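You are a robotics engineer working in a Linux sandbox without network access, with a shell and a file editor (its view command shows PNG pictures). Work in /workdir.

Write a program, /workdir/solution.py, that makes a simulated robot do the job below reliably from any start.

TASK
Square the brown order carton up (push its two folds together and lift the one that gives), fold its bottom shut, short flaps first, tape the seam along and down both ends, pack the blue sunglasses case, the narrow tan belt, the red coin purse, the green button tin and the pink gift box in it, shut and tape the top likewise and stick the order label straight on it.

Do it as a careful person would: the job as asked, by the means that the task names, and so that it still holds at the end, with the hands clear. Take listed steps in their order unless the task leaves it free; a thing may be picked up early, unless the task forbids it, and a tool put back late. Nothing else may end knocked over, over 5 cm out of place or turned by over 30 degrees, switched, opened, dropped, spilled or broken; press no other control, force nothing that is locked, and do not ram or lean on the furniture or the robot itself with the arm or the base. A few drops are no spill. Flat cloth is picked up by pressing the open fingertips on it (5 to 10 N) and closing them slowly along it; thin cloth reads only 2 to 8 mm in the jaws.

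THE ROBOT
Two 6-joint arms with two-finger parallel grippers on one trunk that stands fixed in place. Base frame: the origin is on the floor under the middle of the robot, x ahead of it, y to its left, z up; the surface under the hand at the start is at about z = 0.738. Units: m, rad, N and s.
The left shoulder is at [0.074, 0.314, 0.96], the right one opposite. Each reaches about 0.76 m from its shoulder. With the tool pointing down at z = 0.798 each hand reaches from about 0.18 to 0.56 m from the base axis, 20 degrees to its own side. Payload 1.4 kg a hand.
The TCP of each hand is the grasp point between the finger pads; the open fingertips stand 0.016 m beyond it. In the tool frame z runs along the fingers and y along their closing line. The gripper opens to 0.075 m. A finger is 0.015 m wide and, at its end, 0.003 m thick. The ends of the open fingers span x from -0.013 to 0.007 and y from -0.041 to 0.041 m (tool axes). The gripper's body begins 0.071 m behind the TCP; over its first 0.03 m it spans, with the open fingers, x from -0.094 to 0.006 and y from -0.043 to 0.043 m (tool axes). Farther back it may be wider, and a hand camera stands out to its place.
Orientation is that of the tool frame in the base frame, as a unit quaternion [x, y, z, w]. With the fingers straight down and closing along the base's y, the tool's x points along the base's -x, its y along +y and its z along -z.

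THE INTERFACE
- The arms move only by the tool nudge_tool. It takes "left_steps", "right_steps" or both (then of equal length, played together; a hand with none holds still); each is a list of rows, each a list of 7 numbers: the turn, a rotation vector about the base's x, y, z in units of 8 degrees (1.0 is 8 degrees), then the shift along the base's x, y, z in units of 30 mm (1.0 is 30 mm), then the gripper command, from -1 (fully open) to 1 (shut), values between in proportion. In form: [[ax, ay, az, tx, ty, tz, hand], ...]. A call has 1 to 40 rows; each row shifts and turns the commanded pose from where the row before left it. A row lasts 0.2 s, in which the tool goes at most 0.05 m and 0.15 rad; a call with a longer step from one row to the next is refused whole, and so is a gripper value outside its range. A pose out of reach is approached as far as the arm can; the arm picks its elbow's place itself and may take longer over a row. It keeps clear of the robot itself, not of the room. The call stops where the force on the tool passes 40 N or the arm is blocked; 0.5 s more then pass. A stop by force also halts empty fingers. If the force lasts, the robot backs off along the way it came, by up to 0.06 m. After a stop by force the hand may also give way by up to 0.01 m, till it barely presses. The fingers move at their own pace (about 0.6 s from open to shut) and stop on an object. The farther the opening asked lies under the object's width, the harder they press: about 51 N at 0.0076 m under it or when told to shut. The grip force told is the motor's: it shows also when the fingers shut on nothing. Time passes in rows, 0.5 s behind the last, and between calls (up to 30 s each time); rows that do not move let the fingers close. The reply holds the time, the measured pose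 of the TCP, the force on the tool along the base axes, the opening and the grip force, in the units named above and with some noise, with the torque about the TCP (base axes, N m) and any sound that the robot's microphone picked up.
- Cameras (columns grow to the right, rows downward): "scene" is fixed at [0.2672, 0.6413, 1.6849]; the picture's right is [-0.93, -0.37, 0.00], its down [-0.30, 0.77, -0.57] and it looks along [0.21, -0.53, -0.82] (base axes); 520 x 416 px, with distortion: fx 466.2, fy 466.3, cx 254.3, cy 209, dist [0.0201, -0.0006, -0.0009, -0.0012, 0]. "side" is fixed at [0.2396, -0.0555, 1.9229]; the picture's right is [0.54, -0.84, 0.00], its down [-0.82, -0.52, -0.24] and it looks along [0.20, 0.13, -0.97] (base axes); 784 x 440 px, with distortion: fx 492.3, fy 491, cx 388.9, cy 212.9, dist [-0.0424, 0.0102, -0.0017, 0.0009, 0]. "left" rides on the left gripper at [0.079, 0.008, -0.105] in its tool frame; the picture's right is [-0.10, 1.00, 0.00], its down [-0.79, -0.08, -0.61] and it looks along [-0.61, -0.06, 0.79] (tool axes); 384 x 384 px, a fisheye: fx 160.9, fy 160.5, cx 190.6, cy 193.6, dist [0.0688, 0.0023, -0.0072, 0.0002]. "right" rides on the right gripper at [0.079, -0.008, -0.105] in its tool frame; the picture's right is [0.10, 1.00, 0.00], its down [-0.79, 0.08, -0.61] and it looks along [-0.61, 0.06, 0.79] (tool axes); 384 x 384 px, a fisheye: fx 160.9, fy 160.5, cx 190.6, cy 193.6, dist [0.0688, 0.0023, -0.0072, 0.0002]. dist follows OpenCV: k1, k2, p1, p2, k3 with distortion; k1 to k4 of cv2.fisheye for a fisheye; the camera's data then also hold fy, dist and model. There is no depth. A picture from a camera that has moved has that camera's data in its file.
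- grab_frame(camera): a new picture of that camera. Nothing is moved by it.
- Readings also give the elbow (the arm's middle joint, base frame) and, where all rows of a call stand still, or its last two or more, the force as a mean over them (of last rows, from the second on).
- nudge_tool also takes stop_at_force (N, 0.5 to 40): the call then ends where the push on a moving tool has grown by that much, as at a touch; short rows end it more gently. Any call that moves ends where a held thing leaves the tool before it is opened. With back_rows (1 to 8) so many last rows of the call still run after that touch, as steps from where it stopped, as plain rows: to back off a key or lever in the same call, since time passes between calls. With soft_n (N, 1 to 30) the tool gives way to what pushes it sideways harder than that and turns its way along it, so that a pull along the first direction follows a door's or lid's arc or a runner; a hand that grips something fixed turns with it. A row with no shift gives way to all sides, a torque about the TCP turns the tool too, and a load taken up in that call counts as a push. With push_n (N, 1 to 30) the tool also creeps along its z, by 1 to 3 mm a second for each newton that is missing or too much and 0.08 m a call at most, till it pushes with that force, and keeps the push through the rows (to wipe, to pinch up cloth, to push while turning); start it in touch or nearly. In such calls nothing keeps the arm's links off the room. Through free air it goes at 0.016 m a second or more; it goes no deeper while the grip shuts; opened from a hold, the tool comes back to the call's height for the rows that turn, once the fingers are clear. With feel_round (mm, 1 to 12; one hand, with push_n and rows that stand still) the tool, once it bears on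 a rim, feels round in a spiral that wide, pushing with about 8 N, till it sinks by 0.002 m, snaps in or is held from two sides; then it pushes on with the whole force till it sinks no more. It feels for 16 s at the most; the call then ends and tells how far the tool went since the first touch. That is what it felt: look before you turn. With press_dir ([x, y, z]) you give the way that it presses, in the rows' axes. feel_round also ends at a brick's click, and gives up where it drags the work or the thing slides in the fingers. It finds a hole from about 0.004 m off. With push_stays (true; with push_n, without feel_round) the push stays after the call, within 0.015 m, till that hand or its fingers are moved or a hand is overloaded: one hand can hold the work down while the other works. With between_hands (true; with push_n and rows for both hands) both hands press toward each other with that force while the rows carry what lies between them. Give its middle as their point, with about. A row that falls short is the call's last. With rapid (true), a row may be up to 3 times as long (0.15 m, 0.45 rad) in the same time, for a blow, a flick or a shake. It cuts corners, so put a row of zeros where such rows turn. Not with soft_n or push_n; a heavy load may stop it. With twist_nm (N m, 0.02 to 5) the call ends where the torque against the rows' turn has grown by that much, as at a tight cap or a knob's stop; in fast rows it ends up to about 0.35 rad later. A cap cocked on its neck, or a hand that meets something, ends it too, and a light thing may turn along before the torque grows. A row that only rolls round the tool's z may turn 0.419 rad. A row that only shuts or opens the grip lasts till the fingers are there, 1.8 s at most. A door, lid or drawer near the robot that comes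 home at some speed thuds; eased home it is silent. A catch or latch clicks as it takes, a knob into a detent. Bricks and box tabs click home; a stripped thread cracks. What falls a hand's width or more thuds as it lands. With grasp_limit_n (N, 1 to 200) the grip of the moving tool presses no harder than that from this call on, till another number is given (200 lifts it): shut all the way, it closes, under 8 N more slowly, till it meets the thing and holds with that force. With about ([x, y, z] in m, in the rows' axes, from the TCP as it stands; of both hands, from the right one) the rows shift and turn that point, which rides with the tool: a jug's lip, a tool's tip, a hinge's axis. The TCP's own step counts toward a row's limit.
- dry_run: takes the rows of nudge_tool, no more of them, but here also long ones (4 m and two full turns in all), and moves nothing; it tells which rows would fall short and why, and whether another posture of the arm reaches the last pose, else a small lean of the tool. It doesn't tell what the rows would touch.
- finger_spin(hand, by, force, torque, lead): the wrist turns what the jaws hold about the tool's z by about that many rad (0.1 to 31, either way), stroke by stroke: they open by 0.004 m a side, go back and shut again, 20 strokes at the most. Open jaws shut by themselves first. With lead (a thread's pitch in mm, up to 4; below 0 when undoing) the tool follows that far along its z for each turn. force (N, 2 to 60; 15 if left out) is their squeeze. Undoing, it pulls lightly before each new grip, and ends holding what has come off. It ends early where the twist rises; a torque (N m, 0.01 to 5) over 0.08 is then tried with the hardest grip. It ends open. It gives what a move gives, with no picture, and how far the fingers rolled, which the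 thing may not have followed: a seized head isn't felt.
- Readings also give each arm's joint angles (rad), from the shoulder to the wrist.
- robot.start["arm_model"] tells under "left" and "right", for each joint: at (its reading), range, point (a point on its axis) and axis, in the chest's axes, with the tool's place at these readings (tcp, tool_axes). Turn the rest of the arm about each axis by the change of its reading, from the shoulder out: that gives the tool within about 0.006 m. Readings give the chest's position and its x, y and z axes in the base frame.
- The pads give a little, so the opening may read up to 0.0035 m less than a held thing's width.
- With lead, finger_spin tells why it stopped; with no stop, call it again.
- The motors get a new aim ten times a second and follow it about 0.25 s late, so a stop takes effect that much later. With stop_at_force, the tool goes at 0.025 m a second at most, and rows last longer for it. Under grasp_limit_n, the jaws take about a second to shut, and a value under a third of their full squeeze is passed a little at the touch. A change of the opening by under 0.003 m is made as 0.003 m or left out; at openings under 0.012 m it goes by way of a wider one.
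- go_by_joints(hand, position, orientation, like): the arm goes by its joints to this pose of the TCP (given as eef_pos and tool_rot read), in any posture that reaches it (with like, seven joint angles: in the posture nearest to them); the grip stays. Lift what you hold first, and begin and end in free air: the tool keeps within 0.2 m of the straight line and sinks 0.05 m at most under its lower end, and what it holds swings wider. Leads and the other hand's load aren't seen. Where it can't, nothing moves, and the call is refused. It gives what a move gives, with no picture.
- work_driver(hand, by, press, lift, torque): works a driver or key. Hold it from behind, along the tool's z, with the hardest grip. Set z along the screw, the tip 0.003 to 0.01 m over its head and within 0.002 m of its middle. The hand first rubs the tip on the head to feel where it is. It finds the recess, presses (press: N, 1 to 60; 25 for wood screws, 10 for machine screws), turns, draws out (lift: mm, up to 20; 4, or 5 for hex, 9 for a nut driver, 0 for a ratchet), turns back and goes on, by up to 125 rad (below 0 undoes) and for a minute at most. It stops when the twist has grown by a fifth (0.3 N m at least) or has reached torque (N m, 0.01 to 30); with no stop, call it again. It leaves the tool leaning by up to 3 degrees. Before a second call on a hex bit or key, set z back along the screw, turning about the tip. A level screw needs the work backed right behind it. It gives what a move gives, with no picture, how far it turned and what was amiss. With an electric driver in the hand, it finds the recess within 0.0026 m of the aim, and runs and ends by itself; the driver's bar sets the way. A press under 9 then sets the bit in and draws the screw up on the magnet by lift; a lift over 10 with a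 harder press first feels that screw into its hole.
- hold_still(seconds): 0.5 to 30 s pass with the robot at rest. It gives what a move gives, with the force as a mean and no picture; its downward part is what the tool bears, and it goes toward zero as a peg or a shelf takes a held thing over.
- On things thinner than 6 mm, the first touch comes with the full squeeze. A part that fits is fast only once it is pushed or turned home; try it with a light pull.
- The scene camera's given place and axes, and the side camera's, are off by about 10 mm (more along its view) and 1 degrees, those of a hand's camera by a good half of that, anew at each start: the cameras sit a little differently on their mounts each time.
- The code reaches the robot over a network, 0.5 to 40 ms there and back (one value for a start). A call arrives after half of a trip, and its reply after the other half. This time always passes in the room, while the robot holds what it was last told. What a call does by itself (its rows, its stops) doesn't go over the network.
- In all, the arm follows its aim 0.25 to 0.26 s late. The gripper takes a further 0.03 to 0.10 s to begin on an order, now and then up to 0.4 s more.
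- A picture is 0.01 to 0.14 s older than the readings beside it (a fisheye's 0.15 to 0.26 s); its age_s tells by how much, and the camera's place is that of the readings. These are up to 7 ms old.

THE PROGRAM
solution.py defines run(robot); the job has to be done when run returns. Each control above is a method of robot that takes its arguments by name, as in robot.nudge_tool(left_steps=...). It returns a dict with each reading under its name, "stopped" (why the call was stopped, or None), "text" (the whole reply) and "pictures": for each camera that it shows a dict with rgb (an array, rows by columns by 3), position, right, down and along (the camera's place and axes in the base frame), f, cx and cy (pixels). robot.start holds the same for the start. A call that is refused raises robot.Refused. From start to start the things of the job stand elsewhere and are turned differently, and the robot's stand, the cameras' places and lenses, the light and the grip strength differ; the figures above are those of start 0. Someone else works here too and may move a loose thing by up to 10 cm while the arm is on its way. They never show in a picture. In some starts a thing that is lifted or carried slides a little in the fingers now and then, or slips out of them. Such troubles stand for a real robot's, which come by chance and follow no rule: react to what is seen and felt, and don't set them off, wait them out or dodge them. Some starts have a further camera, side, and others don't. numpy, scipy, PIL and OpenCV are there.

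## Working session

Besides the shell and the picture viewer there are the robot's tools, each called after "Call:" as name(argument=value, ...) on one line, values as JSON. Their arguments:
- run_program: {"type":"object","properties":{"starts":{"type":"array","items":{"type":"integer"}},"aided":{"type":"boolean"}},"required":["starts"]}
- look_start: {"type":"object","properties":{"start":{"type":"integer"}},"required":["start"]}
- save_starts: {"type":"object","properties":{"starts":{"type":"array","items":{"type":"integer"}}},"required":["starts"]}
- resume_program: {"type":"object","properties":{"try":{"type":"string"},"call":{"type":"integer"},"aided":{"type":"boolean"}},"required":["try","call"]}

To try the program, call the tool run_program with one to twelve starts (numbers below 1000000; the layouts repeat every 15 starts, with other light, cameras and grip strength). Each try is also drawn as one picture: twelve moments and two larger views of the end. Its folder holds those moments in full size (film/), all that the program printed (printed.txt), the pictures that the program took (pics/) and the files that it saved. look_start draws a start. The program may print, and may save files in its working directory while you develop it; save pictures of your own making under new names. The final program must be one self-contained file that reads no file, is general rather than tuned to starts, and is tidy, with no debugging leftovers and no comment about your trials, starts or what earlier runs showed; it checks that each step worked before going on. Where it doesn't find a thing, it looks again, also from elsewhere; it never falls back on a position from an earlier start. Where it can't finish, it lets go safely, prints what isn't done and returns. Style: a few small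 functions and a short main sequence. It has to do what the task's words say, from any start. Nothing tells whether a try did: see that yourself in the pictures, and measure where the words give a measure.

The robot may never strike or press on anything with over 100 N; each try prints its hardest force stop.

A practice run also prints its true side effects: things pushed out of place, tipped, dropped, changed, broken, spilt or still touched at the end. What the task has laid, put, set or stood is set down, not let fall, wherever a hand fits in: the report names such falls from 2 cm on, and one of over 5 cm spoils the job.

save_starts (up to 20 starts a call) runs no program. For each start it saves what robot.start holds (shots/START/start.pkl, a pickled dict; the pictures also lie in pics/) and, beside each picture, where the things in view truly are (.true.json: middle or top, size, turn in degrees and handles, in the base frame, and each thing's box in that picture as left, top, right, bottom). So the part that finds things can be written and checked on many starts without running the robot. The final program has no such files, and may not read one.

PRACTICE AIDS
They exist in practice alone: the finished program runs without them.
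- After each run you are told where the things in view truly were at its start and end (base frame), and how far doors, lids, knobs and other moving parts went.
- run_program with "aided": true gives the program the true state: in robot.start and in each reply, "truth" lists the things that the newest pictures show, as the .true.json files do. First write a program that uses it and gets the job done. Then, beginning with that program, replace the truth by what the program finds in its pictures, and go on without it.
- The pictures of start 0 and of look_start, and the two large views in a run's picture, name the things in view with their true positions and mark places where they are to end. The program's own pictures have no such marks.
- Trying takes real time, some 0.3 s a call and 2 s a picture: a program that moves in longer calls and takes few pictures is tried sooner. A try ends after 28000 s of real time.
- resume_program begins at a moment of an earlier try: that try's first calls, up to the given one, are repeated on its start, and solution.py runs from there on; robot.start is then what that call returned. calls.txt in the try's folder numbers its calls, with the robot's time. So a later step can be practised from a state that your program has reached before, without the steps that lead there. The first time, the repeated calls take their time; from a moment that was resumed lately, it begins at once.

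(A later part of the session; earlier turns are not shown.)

```bash
cd /workdir && cat src/40_find.py src/45_grasp.py src/50_carton.py
```

```text
# ---------------------------------------------------------------- looking over the table

# The left hand's place, direction and roll; the right hand mirrors it.
SURVEY = [((0.28, 0.52, 0.98), (0.7, 0.1, -1), 0), ((0.43, 0.50, 0.93), (0.9, 0.3, -1), 70),
          ((0.42, 0.38, 0.91), (0.5, -1.0, -1), 20), ((0.30, 0.30, 1.05), (1.0, -1.2, -0.8), -70),
          ((0.44, 0.28, 0.92), (1.0, 0.0, -1), -80), ((0.40, 0.17, 0.90), (0.4, -0.5, -1), -20),
          ((0.42, 0.15, 1.02), (1.0, -0.5, -0.6), 40), ((0.36, 0.25, 0.98), (0.9, 0.5, -1), 20)]


def survey(rig):
    """Looks over the table from many postures and calibrates arms and cameras on the pictures."""
    views = []
    for spot, along, roll in SURVEY:
        mirror = {hand: np.array([1, SIDE[hand], 1]) for hand in HANDS}
        rig.play(rig.arcs(rig.pose, {hand: pointing(spot * mirror[hand], along * mirror[hand], Y)
                                     @ turn(Z, roll * SIDE[hand]) for hand in HANDS}))
        views += rig.look(*HANDS)
    rig.offsets, rig.mounts = calibrate(views)
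    rig.pose = {hand: rig.felt_pose(hand) for hand in HANDS}
    rig.greens = {hand: table_colour([v for v in views if v.hand == hand]) for hand in HANDS}
    for view in views:
        view.green = rig.greens[view.hand]
    return views


def spot(thing, views, spread, least, count=1500):
    """Notes where the pictures show a thing. Tells whether they do."""
    pose, thing.score = fit(views, thing.shape, thing.pose, spread, count)
    if thing.score > least:
        thing.pose = pointing(place(pose), pose[:3, 2], np.cross(pose[:3, 2], pose[:3, 0]))
        thing.views = views
        thing.skew = np.degrees(np.arctan(pose[:3, 0] @ pose[:3, 1]))
    return thing.score > least


def look_at(rig, pose, outlooks, stray=0.0):
    """A view of a place from each (hand, camera offset)."""
    views = []
    for hand, offset in outlooks:
        rig.aim(hand, place(pose), offset + stray * RANDOM.uniform((0, -1, 0), 1))
        views += rig.look(hand)
    return views


def find(rig, name, outlooks, spread, least):
    """The pose of a thing, which is looked for from the outlooks and from elsewhere till it shows."""
    thing = rig.things[name]
    for stray in (0, 0.06, 0.1):
        if spot(thing, look_at(rig, thing.pose, outlooks, stray), spread * (1 + 8 * stray), least):
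            return thing.pose
    raise Trouble(f"the {name} is not to be seen")


def recheck(rig, name, views):
    """Refines a thing's pose with further views, unless they show that it has been moved."""
    thing = rig.things[name]
    here = fit(views, thing.shape, thing.pose, on_table(0.008, 2), 100)[1]
    if here < max(0.35, fit(views, thing.shape, thing.pose, on_table(0.11, 25))[1] - 0.15):
        raise Trouble(f"the {name} is no longer where it was")
    spot(thing, thing.views + views, on_table(0.01, 4, shear=0.1 * (name == "carton")), 0.4, 300)


def map_table(rig):
    """Finds the flat carton, which gives the table's height, and then all that stands round it."""
    views = survey(rig)

    def add(name, shape, guess, spread):
        rig.things[name] = Thing(shape, guess)
        if not spot(rig.things[name], views, spread, 0.3, 4000):
            hand = LEFT if place(guess)[1] > 0 else RIGHT
            find(rig, name, [(hand, (-0.2, y, 0.4)) for y in (-0.1, 0.1)], spread, 0.4)

    add("carton", flat_shape(), shift(0.45, 0.05, 0.74), on_table(0.25, 60, 0.03))
    top = place(rig.things["carton"].pose)[2]
    add("table", table_shape(), shift(0.25, 0, top), on_table(0.2, 20) * [1, 0, 1, 1, 1, 1, 1])
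    add("board", board_shape(), shift(0.75, 0, top), on_table(0.25, 45))
    add("tape gun", gun_shape(), shift(0.5, -0.35, top + GUN_HEIGHT), on_table(0.25, 60))
    add("label feeder", feeder_shape(), shift(0.5, -0.45, top + FEEDER_HEIGHT), on_table(0.25, 60))
    add("tray", tray_shape(), shift(0.5, 0.5, top), on_table(0.25, 90))


# ---------------------------------------------------------------- taking hold of things

BACK = shift(z=-0.08)


def gripping(point, yaw, sway, lean):
    """A tool pose at a point; the hand leans toward its camera and sways toward a finger."""
    return frame(point) @ turn(Z, yaw) @ turn(X, sway) @ turn(Y, -lean) @ DOWN


def lack(rig, hand, poses, but=(), wanted=0.015):
    """How much room an arm is short of at the tightest of the poses."""
    return max(0, wanted - np.min(rig.ease(hand, poses, but)))


def take(rig, hand, name, grip, width, squeeze=200):
    """Shuts a hand on a thing, unless a last look shows that it has been moved meanwhile."""
    thing, opening = rig.things[name], rig.opening[hand]
    rig.reach({hand: thing.pose @ grip @ BACK})
    recheck(rig, name, rig.look(hand))
    rig.move({hand: thing.pose @ grip @ [shift(z=-0.04), shift()]}, 0.08)
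    rig.grip(hand, 0, grasp_limit_n=squeeze)
    if abs(rig.gap(hand) - width) > 0.004 + width / 10 or rig.gap(hand) < width / 4:
        rig.grip(hand, opening)
        raise Trouble(f"the {name} is not in the fingers")


def draw_clear(rig, hand):
    if rig.clearance(hand, rig.pose[hand]) < 0.01:
        poses = frame(RANDOM.uniform(-0.03, 0.03, (300, 3))) @ rig.felt_pose(hand)
        rig.move({hand: poses[rig.ease(hand, poses, other=rig.pose[OTHER[hand]]).argmax()]}, 0.05)


def let_go(rig, but=None):
    """Puts back what the hands hold, notes where they have lost a thing, and draws them clear."""
    for hand, load in list(rig.held.items()):
        if rig.gap(hand) < load.width - 0.008 or "left the" in (rig.reading["stopped"] or ""):
            thing = rig.things[load.name]
            strayed = place(rig.felt_pose(hand) @ inverse(load.grip) - thing.pose)
            thing.pose = shift(*strayed[:2]) @ thing.pose
            rig.release(hand, 0.02)
    for hand in sorted(HANDS, key=lambda hand: hand in rig.held):
        draw_clear(rig, hand)
        if hand in rig.held and rig.held[hand].name != but:
            rig.reach({hand: shift(z=0.06) @ rig.held[hand].origin})
            rig.move({hand: rig.held[hand].origin}, 0.05)
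            rig.release(hand, min(WIDE, rig.gap(hand) + 0.02))
            rig.move({hand: rig.pose[hand] @ BACK})


def insist(rig, step, *details):
    """Does a step, and starts it afresh if it does not work."""
    trouble = None
    for _ in range(4):
        try:
            if trouble:
                print(f"Trying again: {trouble}.")
                let_go(rig, but="label")
            return step(rig, *details)
        except Trouble as latest:
            trouble = latest
    raise Defeat(trouble)


# ---------------------------------------------------------------- squaring and turning the carton

DOWN = pointing(0 * X, -Z, Y)
WORKPLACE, SEAM_HEADING = (0.44, 0.02), 158
SHOVED = on_table(0.11, 25, shear=0.25)
ROLLS = np.r_[0, 0, 0:91:15, 90]
# While the carton opens: its angle, the squeeze, the left fold's travel, both hands' lean and
# the left fingertips' height.
OPENING_UP = [(20, 7, 0, 35, -5, 0.001), (35, 6, 0, 35, -8, 0.001), (50, 5, 0, 35, -10, 0.001),
              (65, 5, 0, 35, -10, 0.003), (78, 4, 0.015, 40, -10, 0.008),
              (90, 4, 0.035, 45, -8, 0.012), (105, 3, 0.06, 55, -3, 0.014),
              (120, 3, 0.075, 60, -3, 0.014), (130, 3, 0.08, 60, -3, 0.014)]


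def fingertips(hand, base, point, lean, force=0 * Z, face=Z):
    """The tool pose whose fingertips push on a face of `base` at a point, all in its axes.

    Where it would not reach otherwise, the hand leans toward its shoulder.
    """
    point, (force, face) = apply(base, point), [force, face] @ base[:3, :3].T
    reaching = turn(np.cross(point - arm_base(hand), Z), np.arange(0, 40, 0.5))
    axes = (reaching @ base @ lean @ DOWN)[:, :3, :3]
    stand_off = abs(face @ axes) @ (0.01, 0.003, 0)
    poses = frame(point + np.outer(stand_off, face), axes) @ inverse(FINGERTIP)
    return bearing_on(hand, poses[np.minimum(solve_arm(hand, poses)[1], 0.15).argmax()], force)


def both(pose_for, *values):
    return {hand: pose_for(hand, *values) for hand in HANDS}


def span(rig):
    """How far apart the fingertips of the two hands are."""
    left, right = (place(rig.felt_pose(hand) @ FINGERTIP) for hand in HANDS)
    return norm(left - right)


def resting(rig, poses):
    """The carton's poses, raised or lowered till it stands on the table."""
    lowest = apply(poses, rig.things["carton"].edges())[..., 2].min(-1)
    return shift(z=place(rig.things["table"].pose)[2] - lowest) @ poses


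def misplaced(rig, name, pose, margin=0.04, but=()):
    """How much a thing at this pose would crowd the others or hang over the table's edge."""
    edges = rig.things[name].edges()
    crowding = margin - distances(apply(pose, edges), rig.blocks([name, "table", *but])).min()
    overhang = -apply(inverse(rig.things["table"].pose) @ pose, 0.78 * edges)[:, 0].min()
    return max(0, crowding) + 2 * max(0, overhang)


def free_place(rig, yaw, leeway=0):
    """A pose for the carton with about that heading, in easy reach and with room round it."""
    def pose(x, y, yaw):
        return shift(x, y, height) @ turn(Z, yaw)

    height = place(resting(rig, np.eye(4)))[2]
    return pose(*search(lambda *values: misplaced(rig, "carton", pose(*values)),
                        (*WORKPLACE, yaw), (0.1, 0.15, leeway)))


def facing_place(rig):
    """A free pose in which the carton's long side faces the robot."""
    return free_place(rig, 90 + 110 * place(free_place(rig, 90))[1])


def carton_outlooks(rig, pose):
    above = 0.38 - place(pose - rig.things["table"].pose)[2]
    return [(hand, (-0.11, 0.25 * SIDE[hand], above)) for hand in HANDS]


def find_carton(rig):
    return find(rig, "carton", carton_outlooks(rig, rig.things["carton"].pose), SHOVED, 0.5)


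def confirm(rig, shape, pose, failure):
    """Checks that the carton now looks more like this shape and pose than as it did before."""
    views = look_at(rig, pose, carton_outlooks(rig, pose))
    before, after = rig.things["carton"], Thing(shape, pose)
    spot(before, views, SHOVED, 0.55)
    if not spot(after, views, SHOVED, max(0.5, before.score)):
        raise Trouble(failure)
    rig.things["carton"] = after


def at_flat(hand, flat, y, z, lean, push=0.0, press=0.0):
    """Shut fingertips at the flat carton, leaning outward; `push` is toward the other hand."""
    return fingertips(hand, flat, (0, y, z - 0.002), turn(X, -lean * SIDE[hand]) @ turn(Y, -8),
                      (0, -push * SIDE[hand], -press))


def slide_flat(rig):
    """Slides the flat carton under both hands to where its folds are easy to get at."""
    def on_top(hand, flat, height, force=0 * Z):
        return fingertips(hand, flat, (0, 0.16 * SIDE[hand], height), turn(Y, -8), force)

    def dragging(hand):
        way = place(inverse(goal) @ on_top(hand, goal, 0) - inverse(goal) @ on_top(hand, flat, 0))
        return on_top(hand, goal, 0.008, 3.5 * unit(way) - 7 * Z)

    goal = free_place(rig, 0, 6)
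    rig.opening = dict.fromkeys(HANDS, 0)
    for _ in range(4):
        flat = find_carton(rig)
        if effort(flat, goal) < 0.025:
            return flat
        rig.reach(both(on_top, flat, 0.07))
        rig.move(both(on_top, flat, 0.025))
        rig.move(both(on_top, flat, 0.008, -7 * Z), 0.05)
        rig.move(both(dragging), 0.07, 0.3)
        rig.move(both(on_top, goal, 0.07))
        rig.things["carton"].pose = goal
    raise Trouble("the flat carton does not slide")


def square_up(rig):
    """Pushes the folds together, lifts the right one and carries it past square, as it springs."""
    flat, fold = slide_flat(rig), (LENGTH + WIDTH) / 2

    def squeeze(beyond, height, push=0, lift=0.0):
        return {LEFT: at_flat(LEFT, flat, fold + beyond, height, 35, push, push and 3 + push / 8),
                RIGHT: at_flat(RIGHT, flat, -fold - beyond, height + lift, -5, push)}

    rig.reach(squeeze(0.015, 0.08))
    rig.move(squeeze(0.015, 0.002), 0.1)
    rig.move(squeeze(0.001, 0.001, 2), 0.04)
    rig.move(squeeze(0.001, 0.001, 5), 0.04)
    for push in (6, *range(12, 31, 3)):
        rig.move(squeeze(0.001, 0, push, 0.03), 0.06)
        if span(rig) < 2 * fold - 0.008:
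            break
    for angle, push, travel, left_lean, right_lean, height in OPENING_UP:
        _, far, high = LENGTH * Y + apply(turn(X, angle), WIDTH * Y)
        _, push, press = push * unit((0, far, high))
        left = fold - travel
        rig.move({LEFT: at_flat(LEFT, flat, left + 0.002, height, left_lean, push),
                  RIGHT: at_flat(RIGHT, flat, left - far - CARD, high - CARD, right_lean, push, press)},
                 0.06)
    rig.wait(25)
    rig.move({RIGHT: shift(0, -0.06, 0.072) @ rig.pose[RIGHT]}, 0.012)
    rig.move({hand: shift(0, 0.04 * SIDE[hand], 0.03) @ rig.pose[hand] for hand in HANDS})
    lying = pointing((0, left - LENGTH / 2 - CARD, WIDTH / 2 + CARD), -X, -Z)
    confirm(rig, carton_shape(), flat @ lying, "the carton has not opened")


def spread_on(hand, axle, roll, slant, beyond=0.0, push=0):
    """An open hand that holds an end of the untaped carton square while it rolls with it."""
    side = SIDE[hand]
    axle = axle @ shift(0, side * (END + beyond)) @ turn(Y, roll + slant)
    lean = np.degrees(np.arcsin(0.24 / np.maximum(0.64, -axle[..., 2, 0])))
    axes = -side * (axle @ turn(Z, lean * side))[..., :3, :3]
    tool = pointing(place(axle), axes[..., 1], axes[..., 2]) @ shift(-0.007, 0, -0.016)
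    return bearing_on(hand, tool, -side * push * axle[:3, 1]) if push else tool


def shut_on(hand, axle, roll, slant, beyond=0.0, push=0):
    """A shut hand that twirls an end of the taped carton, and needs less room."""
    side = SIDE[hand]
    tool = (axle @ shift(0, side * (END + 0.002 + beyond)) @ turn(Z, side * (slant / 2 - 80))
            @ turn(Y, -76) @ turn(Z, side * (1.1 * roll - 10)) @ DOWN @ inverse(FINGERTIP))
    return bearing_on(hand, tool, -side * push * axle[:3, 1]) if push else tool


def plan_roll(rig, hold):
    """The carton's last pose, the poses of the axle between the hands, and their slant."""
    def plan(x, y, yaw, slant, grip_x, grip_z):
        poses = resting(rig, shift(x, y) @ turn(Z, yaw) @ turn(Y, ROLLS[2:-1]) @ own)
        way = [start, *(shift(z=0.018) @ [start, *poses]), shift(z=0.002) @ poses[-1]]
        grip = frame(end_wall * (grip_x, 0, grip_z))
        return poses[-1], way @ inverse(own) @ grip @ turn(Y, -ROLLS), slant

    def cost(*values):
        end, axles, slant = plan(*values)
        ease = min(rig.ease(hand, [*hold(hand, axles, ROLLS, slant),
                                   *hold(hand, axles, ROLLS, slant, 0.025)[[0, -1]]],
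                            ["carton"]).min() for hand in HANDS)
        return misplaced(rig, "carton", end, 0.02) + max(0, 0.02 - ease)

    start = rig.things["carton"].pose
    own = inverse(frame(place(start)) @ turn(Z, heading(start) - 90)) @ start
    end_wall = abs(own[:3, :3]) @ (0, 0.065, 0.04) - rig.opening[LEFT] / 2
    return plan(*search(cost, (0.44, 0, 0, 20, 0, 0.55), (0.05, 0.15, 12, 20, 1, 0.45)))


def roll_between(rig, hold, axles, slant):
    """Carries the carton through the axles' poses with an even squeeze, as long as it is felt."""
    beyond = 0.0
    for axle, roll in zip(axles, ROLLS):
        squeeze = 0
        while squeeze < 4.5 and beyond > -0.015:
            rig.move(both(hold, axle, roll, slant, beyond, 7), 0.07)
            squeeze = (rig.force(LEFT) - rig.force(RIGHT))[1] / 2
            beyond += 0.0004 * (squeeze - 7)
        if squeeze < 4.5:
            break
    rig.move(both(hold, axle, roll, slant, 0.025), 0.04)


def tip_over(rig, hold):
    """Squeezes the carton's ends between both hands and rolls it a quarter turn, top away."""
    rig.opening = dict.fromkeys(HANDS, 0.055 * (hold is spread_on))
    find_carton(rig)
    end, axles, slant = plan_roll(rig, hold)
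    rig.reach(both(hold, axles[0], 0, slant, 0.025))
    roll_between(rig, hold, axles, slant)
    confirm(rig, rig.things["carton"].shape, end, "the carton has not rolled over")


def turn_upright(rig):
    """Rolls the carton onto its taped end."""
    rig.things["carton"] = Thing(carton_shape(SHUT), rig.things["carton"].pose @ turn(X, 180))
    for _ in range(2):
        insist(rig, tip_over, shut_on)


def steer(rig, goal, pinch):
    """Pinches the standing carton's ends between shut hands and slides it to a pose."""
    def at_end(hand, pose, beyond=0.0, push=0):
        side, (yaw, lean, roll) = SIDE[hand], postures[hand]
        return fingertips(hand, pose, (side * (END + beyond), nearer, 0.025),
                          turn(Z, yaw - 0.65 * heading(pose)) @ turn(Y, -lean) @ turn(Z, roll),
                          -side * push * X, side * X)

    def crowding(hand, *posture):
        postures[hand] = posture
        return lack(rig, hand, [at_end(hand, pose, 0.03) for pose in (start, goal)], wanted=0.01)

    start, postures = rig.things["carton"].pose, {LEFT: (-97, 34, 97), RIGHT: (29, 61, -50)}
    nearer = np.interp(max(heading(start), heading(goal)), (100, 160), (0.025, 0.05))
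    rig.opening = dict.fromkeys(HANDS, 0)
    for hand in HANDS:
        postures[hand] = search(functools.partial(crowding, hand), postures[hand], (15, 15, 40), 100)
    rig.reach(both(at_end, start, 0.03))
    rig.move(both(at_end, start, 0, pinch), 0.04)
    poses = [*blend(start, goal @ turn(Z, 0.1 * (heading(goal) - heading(start))), 10), goal]
    rig.move({hand: [at_end(hand, pose, 0, pinch) for pose in poses] for hand in HANDS}, 0.04)
    rig.move(both(at_end, goal, 0.03), 0.04)
    rig.things["carton"].pose = goal


def bring_carton(rig, goal, tolerance, taped):
    """Steers the standing carton until it is seen at a pose; untaped, it takes no hard pinch."""
    for leniency in (1, 1, 1.3, 2, 2.7):
        if effort(find_carton(rig), goal) < leniency * tolerance:
            return
        steer(rig, goal, 7 if taped else 4.5)
    raise Trouble("the carton does not slide")
```

```bash
cd /workdir && cat src/55_fold.py src/60_tape.py
```

```text
# ---------------------------------------------------------------- folding the flaps

LEANS = {LEFT: turn(Z, 50) @ turn(Y, -57), RIGHT: turn(Y, -42)}
# How far fingers and card give for each newton, beyond what the motors feel.
UNFELT_GIVE = 0.002


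def at_flap(hand, carton, quarter, angle, lean, lever, push=0.0, beyond=0.0, more=0 * Z):
    """Shut fingertips on the outside of an upper flap; `quarter` counts walls from the -x end."""
    long = quarter % 2
    hinge = carton @ turn(Z, 90 * quarter) @ shift(-((WIDTH if long else LENGTH) + CARD) / 2, 0,
                                                    WALL / 2 - 0.005 * (not long))
    inward = turn(Y, angle)[:3, 0]
    return fingertips(hand, hinge, apply(turn(Y, angle), (-CARD / 2 - beyond, 0, lever)), lean,
                      push * inward + more, -inward)


def at_short_flap(hand, carton, angle, *effort):
    lean = turn(Y, -np.interp(angle, (90, 150), (42, 20)))
    return at_flap(hand, carton, 2 * (hand == LEFT), angle, lean, 0.06, *effort)


def at_long_flap(hand, carton, angle, *effort):
    return at_flap(hand, carton, 1 if hand == LEFT else 3, angle, LEANS[hand], 0.063, *effort)


def sweep(rig, pose_for, angles, *effort):
    """Takes each hand along with its flap from one angle to another."""
    carton = rig.things["carton"].pose
    rig.move({hand: [pose_for(hand, carton, angle, *effort) for angle in np.linspace(*ends, 10)]
              for hand, ends in angles.items()}, 0.06)


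def crease(rig, pose_for, angles, sprung, shape):
    """Holds two folded flaps till they have set, lets them spring back, and checks the outcome."""
    carton = rig.things["carton"].pose
    rig.wait(12)
    short = max(norm(place(rig.felt_pose(hand) - pose_for(hand, carton, angles[hand])))
                for hand in HANDS)
    print("  short", [round(1000*norm(place(rig.felt_pose(hand) - pose_for(hand, carton, angles[hand])))) for hand in HANDS])
    sweep(rig, pose_for, {hand: (angles[hand], sprung) for hand in HANDS})
    rig.move(both(pose_for, carton, sprung, 0, 0.03))
    if short > 0.02:
        raise Trouble("a flap has not gone down")
    rig.things["carton"].shape = shape
    if effort(find_carton(rig), carton) > 0.03:
        raise Trouble("the carton has slid away instead of folding")


def fold_short_flaps(rig, lower):
    """Creases the short flaps so far that they spring back to level, unless goods are in the way."""
    carton, angles = find_carton(rig), {LEFT: 155, RIGHT: 155 if lower == OPEN else 105}
    rig.opening = dict.fromkeys(HANDS, 0)
    rig.reach(both(at_short_flap, carton, 0, 0, 0.03))
    rig.move(both(at_short_flap, carton, 0), 0.06)
    sweep(rig, at_short_flap, {hand: (0, angles[hand]) for hand in HANDS}, 4)
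    crease(rig, at_short_flap, angles, 40, carton_shape(lower, (90, 0)))


def pinning(thrust):
    """A push that holds the carton down; friction on the table takes the rest of the thrust."""
    return np.array([thrust / 2, 0, -19])


def push_flap(rig, hand, folding, backing):
    """Folds a long flap bit by bit; each soft arm pushes the harder, the more it is felt to give."""
    def lag(arm, pose):
        return place(pose @ FINGERTIP - rig.felt_pose(arm) @ FINGERTIP)

    def inward(angle):
        return unit(place(folding(angle) - folding(angle, 0, 0.01)))

    other, stance = OTHER[hand], rig.felt_pose(OTHER[hand])
    rig.move({hand: folding(0)}, 0.05)
    angle, push, thrust = 10, 7.0, 7.0
    while angle <= 90:
        if max(push, thrust) > 20:
            raise Trouble("a long flap does not give")
        level = np.cos(np.radians(angle))
        sunk = -UNFELT_GIVE * push * level
        rig.move({hand: folding(angle, push, sunk), other: backing(thrust * level)}, 0.05)
        lags = lag(hand, folding(angle, 0, sunk)) @ inward(angle), -lag(other, stance) @ inward(0)
        push, thrust = np.maximum(5, (push, thrust) + 250 * np.array(lags))
        angle += 10 * (sum(lags) < 0.00025 * angle)


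def fold_over_tuck(rig):
    """Folds the right long flap while the left hand pins the far short one down on the goods."""
    def tucking(angle, force=0 * Z):
        return at_flap(LEFT, carton @ shift(0, -0.032), 0, angle, turn(Z, 180) @ turn(Y, -30), 0.012,
                       more=apply(turn(Z, 90), force))

    def folding(angle, *effort):
        return at_flap(RIGHT, carton @ shift((angle - 90) / 1800), 3, angle, turn(Y, -64), 0.063, *effort)

    carton = rig.things["carton"].pose
    above = tucking(90) @ shift(z=-0.12)
    rig.reach({RIGHT: folding(0, 0, 0.03), LEFT: above})
    rig.move({LEFT: [tucking(60), tucking(100, pinning(0))]}, 0.06)
    push_flap(rig, RIGHT, folding, lambda thrust: tucking(100, pinning(thrust)))
    rig.move({LEFT: [tucking(90), above]})


def fold_against_brace(rig):
    """Folds the right long flap while the left hand backs the other one, too low to bend it."""
    def bracing(*effort):
        return at_flap(LEFT, carton, 1, 8, LEANS[LEFT], 0.03, *effort)

    carton = rig.things["carton"].pose
    folding = functools.partial(at_long_flap, RIGHT, carton)
    rig.reach({LEFT: bracing(0, 0.03), RIGHT: folding(0, 0, 0.03)})
    rig.move({LEFT: bracing()}, 0.05)
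    push_flap(rig, RIGHT, folding, bracing)


def fold_long_flaps(rig, lower):
    """Creases the long flaps, one hand always holding the light carton while the other folds."""
    def holding(force):
        return at_long_flap(RIGHT, carton, 90, 2, 0, force)

    bring_carton(rig, taping_place(rig), 0.015, lower == SHUT)
    carton, rig.opening = rig.things["carton"].pose, dict.fromkeys(HANDS, 0)
    (fold_against_brace if lower == OPEN else fold_over_tuck)(rig)
    rig.move({RIGHT: [holding(0), holding(pinning(0))]}, 0.06)
    folding = functools.partial(at_long_flap, LEFT, carton)
    rig.go(LEFT, folding(0, 0, 0.03))
    push_flap(rig, LEFT, folding, lambda thrust: holding(pinning(thrust)))
    crease(rig, at_long_flap, dict.fromkeys(HANDS, 90), 50, carton_shape(lower, AJAR))


# ---------------------------------------------------------------- taping

GUN_WEIGHT, GUN_CENTRE = 4.5, shift(0.03)
# The gun lies handy for the first grip, but only the second lets the wrist stand it on its roller.
FIRST_GRIP = shift(-0.058, HANDLE_Y, -0.002) @ turn(Y, -20) @ DOWN
SECOND_GRIP = shift(-0.038, HANDLE_Y, -0.002) @ turn(Y, -15) @ turn(Z, 180) @ DOWN
GUN_BALLS = np.vstack([beads((-0.14, HANDLE_Y, 0, 0.017), (-0.02, HANDLE_Y, 0, 0.017), 5),
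                       np.insert(apply(ROLL, outline((0.05,), 0, count=2)), 3, 0.03, axis=1),
                       beads((0.1, -0.02, 0, 0.028), (0.13, -0.04, 0, 0.026), 2)])
# The roller's stations: its place along the seam, its height, the way the card faces there,
# the gun's lean and its push. It is eased round the corners, or the soft wrist would jump.
RAISED, BEFORE = (-END - 0.03, 0.05, -90, 22), (-END - 0.03, -0.02, -90, 5)
FAR_END = [(-END - 0.02, -0.075, -90, 5, 0), (-END, -0.075, -90, 5, 2), (-END, -0.075, -90, 5, 11),
           (-END, -0.015, -90, 5, 11), (-END, -0.008, -90, 5, 2), (-END, 0.003, 0, 5, 0),
           (0.015 - END, 0, 0, 5, 2), (0.025 - END, 0, 0, 5, 9), (-0.05, 0, 0, 8, 9)]
MIDDLE = [(0.005, 0, 0, 25, 9), (0.06, 0, 0, 40, 9)]
NEAR_END = [(END - 0.02, 0, 0, 40, 9), (END - 0.005, 0, 0, 40, 2), (END, 0.005, 90, 40, 0),
            (END, -0.012, 90, 40, 2), (END, -0.02, 90, 41, 11), (END, -0.085, 90, 47, 11),
            (END, -0.085, 90, 47, 0), (END + 0.06, 0.04, 90, 25, 0)]


def holding_gun(grip, pose, force=0 * Z):
    """The tool pose that bears the gun at a pose and pushes with its roller."""
    tool = bearing_on(RIGHT, pose @ grip, GUN_WEIGHT * Z, inverse(grip) @ GUN_CENTRE)
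    return bearing_on(RIGHT, tool, force, inverse(grip) @ ROLLER)


def find_gun(rig):
    outlooks = [(RIGHT, (-0.12, y, 0.25)) for y in (-0.12, 0.04)]
    return find(rig, "tape gun", outlooks, on_table(0.11, 60), 0.55)


def lift_gun(rig, grip):
    rig.opening[RIGHT] = 0.06
    take(rig, RIGHT, "tape gun", grip, 0.021)
    rig.carry(RIGHT, "tape gun", grip, GUN_BALLS)
    rig.move({RIGHT: holding_gun(grip, shift(z=0.012) @ rig.things["tape gun"].pose)}, 0.05)


def lay_gun(rig, goal):
    """Carries the gun low over the table from where it last lay, and lays it down."""
    gun, grip = rig.things["tape gun"], rig.held[RIGHT].grip
    way = shift(z=0.012) @ blend(gun.pose, goal, 6)
    rig.move({RIGHT: [holding_gun(grip, pose) for pose in way]}, 0.08, 0.4)
    rig.move({RIGHT: goal @ grip}, 0.03)
    rig.release(RIGHT, 0.06)
    gun.pose = goal
    rig.move({RIGHT: rig.pose[RIGHT] @ BACK})


def unhandy(rig, gun, grips):
    poses = gun @ np.array(grips)
    return lack(rig, RIGHT, np.vstack([poses, poses @ BACK]), ["tape gun", "table"], 0.02)


def turning_place(rig, start):
    """Where the gun can be laid down so that both grips are in reach."""
    def pose(x, y, yaw):
        return shift(x, y) @ start @ turn(Z, yaw - heading(start))

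    def cost(*values):
        way = zip(blend(start, pose(*values), 4), (0, 0.005, 0.01, 0.02))
        return (unhandy(rig, pose(*values), [FIRST_GRIP, SECOND_GRIP])
                + sum(misplaced(rig, "tape gun", *step) for step in way))

    choices = [search(cost, (0, 0, yaw), (0.15, 0.25, 50)) for yaw in (-50, 75)]
    return pose(*min(choices, key=lambda values: cost(*values)))


def take_gun(rig, grip, other_grip):
    """Lifts the gun with a grip; where that is out of reach, the other grip turns it first."""
    gun, start = rig.things["tape gun"], find_gun(rig)
    if gun.home is None:
        gun.home = start
    if unhandy(rig, start, [grip]) > 0.015:
        lift_gun(rig, other_grip)
        lay_gun(rig, turning_place(rig, start))
        find_gun(rig)
    lift_gun(rig, grip)


def return_gun(rig):
    take_gun(rig, FIRST_GRIP, SECOND_GRIP)
    lay_gun(rig, rig.things["tape gun"].home)
    if effort(find_gun(rig), rig.things["tape gun"].home) > 0.04:
        raise Trouble("the tape gun is not back in its place")


def gun_at(top, grip, along, height, facing, lean, push=0):
    normal = apply(turn(Y, facing), Z)
    gun = top @ frame((along, 0, height) + ROLLER_RADIUS * normal) @ turn(Y, lean) @ ON_ROLLER
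    return holding_gun(grip, gun, -push * top[:3, :3] @ normal)


def taping_place(rig):
    """A free pose for the carton, turned no farther than lets the gun reach its far end."""
    for yaw in range(SEAM_HEADING, 144, -2):
        pose = free_place(rig, yaw)
        if solve_arm(RIGHT, gun_at(pose @ TOP, SECOND_GRIP, *BEFORE))[1] > 0.1:
            break
    return pose


def sight_gun(rig):
    """Looks along the seam at the carton and the raised gun, which may have slid in the fingers."""
    top = rig.things["carton"].pose @ TOP
    rig.reach({RIGHT: gun_at(top, SECOND_GRIP, *RAISED)})
    tape = rig.things["tape"] = Thing(tape_shape(), rig.felt_pose(RIGHT) @ inverse(ON_ROLLER @ SECOND_GRIP))
    find(rig, "tape", [(LEFT, top[:3, :3] @ (0.42, 0, 0.1))], np.array([0, 0.05, 0, 0.2, 0, 0, 0]), 0.4)
    recheck(rig, "carton", tape.views)
    rig.held[RIGHT] = rig.held[RIGHT]._replace(grip=inverse(tape.pose @ ON_ROLLER) @ rig.felt_pose(RIGHT))


def tape_seam(rig):
    """Rolls tape up the far end, along the seam and down the near end, the left hand holding."""
    def holding(height, press=0, push=0.0):
        x, y, yaw, sway, lean = hold
        return fingertips(LEFT, top, (x, y, height), turn(Z, yaw) @ turn(X, sway) @ turn(Y, -lean),
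                          (push, 0, -press))

    def crowding(*values):
        hold[:] = values
        return max(0, ROOMY - rig.ease(LEFT, holding(0.003), ["carton"], late).min())

    def roll(stations, held):
        """Keeps the roller on its track through the stations. Tells whether tape came off."""
        sounds = ""
        for along, height, facing, lean, push in stations:
            ways = {RIGHT: gun_at(top @ frame(trim), grip, along, height, facing, lean, push)}
            if held:
                ways[LEFT] = holding(0, 20, 0.45 * push * facing / 90)
            rig.move(ways, 0.04, 0.25)
            felt = place(inverse(top) @ rig.felt_pose(RIGHT) @ inverse(grip) @ ROLLER)
            trim[:] = np.clip(trim + 0.6 * (along * X - felt), -0.015, 0.015) * (not facing, 1, 0)
            sounds += str(rig.reading.get("heard"))
        return "rip" in sounds

    top, grip = rig.things["carton"].pose @ TOP, rig.held[RIGHT].grip
    trim, hold = np.zeros(3), [0.06, 0, 180, 0, 40]
    late = np.array([gun_at(top, grip, *station[:4]) for station in (MIDDLE[-1], *NEAR_END)])
    rig.opening[LEFT] = WIDE
    rig.reach({LEFT: holding(0.075), RIGHT: gun_at(top, grip, *BEFORE)})
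    rig.move({LEFT: [holding(0, 6), holding(0, 20)]}, 0.04)
    roll(FAR_END, True)
    rig.move({LEFT: [holding(0), holding(0) @ shift(z=-0.06)]}, 0.06)
    rig.opening[LEFT] = 0
    rig.park(LEFT)
    caught = roll(MIDDLE, False)
    hold[:] = search(crowding, (-0.03, -0.04, 150, -30, 30), (0.06, 0.02, 60, 20, 12))
    rig.go(LEFT, holding(0.06))
    rig.move({LEFT: [holding(0), holding(0, 20)]}, 0.05)
    roll(NEAR_END, True)
    for height in (0, 0.01, 0.02, 0.03, 0.06):
        rig.move({LEFT: holding(height)}, 0.03)
    if not caught:
        raise Trouble("the tape has not caught")


def use_gun(rig, lower):
    """Fetches the gun, runs it over the carton and lays it down again."""
    bring_carton(rig, taping_place(rig), 0.015, lower == SHUT)
    take_gun(rig, SECOND_GRIP, FIRST_GRIP)
    raised = shift(z=0.06) @ rig.things["tape gun"].pose
    rig.move({RIGHT: holding_gun(SECOND_GRIP, raised)})
    sight_gun(rig)
    tape_seam(rig)
    rig.things["carton"].shape = carton_shape(lower, SHUT)
    rig.reach({RIGHT: holding_gun(rig.held[RIGHT].grip, raised)})
    lay_gun(rig, rig.things["tape gun"].pose)


def taped_share(view, face, start, end):
    """How much of a stretch along a face's x is yellower or shinier than the card beside it."""
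    x, y = np.meshgrid(np.arange(start, end, 0.004), np.r_[-0.012:0.012:4j, -0.05, -0.04, 0.04, 0.05])
    pixels = view.pixels(apply(face, np.dstack([x, y, 0 * x]))).astype(np.float32)
    colours = cv2.remap(cv2.blur(view.rgb, (3, 3)), pixels, None, cv2.INTER_LINEAR)
    tape, card = colours.reshape(2, 4, -1, 3).mean(1) + 1
    red, _, blue = (tape / card).T
    return np.mean((blue < 0.85 * red) | (blue > 1.1))


def tape_shut(rig, lower):
    """Tapes the carton's upper end, and checks the seam and both ends with the gun put away."""
    insist(rig, use_gun, lower)
    insist(rig, return_gun)
    insist(rig, bring_carton, facing_place(rig), 0.03, True)
    top, shares = rig.things["carton"].pose @ TOP, []
    for hand in HANDS:
        edge = top @ turn(Z, 90 - 90 * SIDE[hand]) @ shift(END)
        view, = look_at(rig, edge, [(hand, edge[:3, :3] @ (0.13, 0, 0.15))])
        shares += [taped_share(view, edge, -END, -0.01), taped_share(view, edge @ turn(Y, 90), 0.01, 0.045)]
    print("  tape", np.round(shares, 2))
    if min(shares) < 0.6:
        raise Trouble("the tape has gaps")
```

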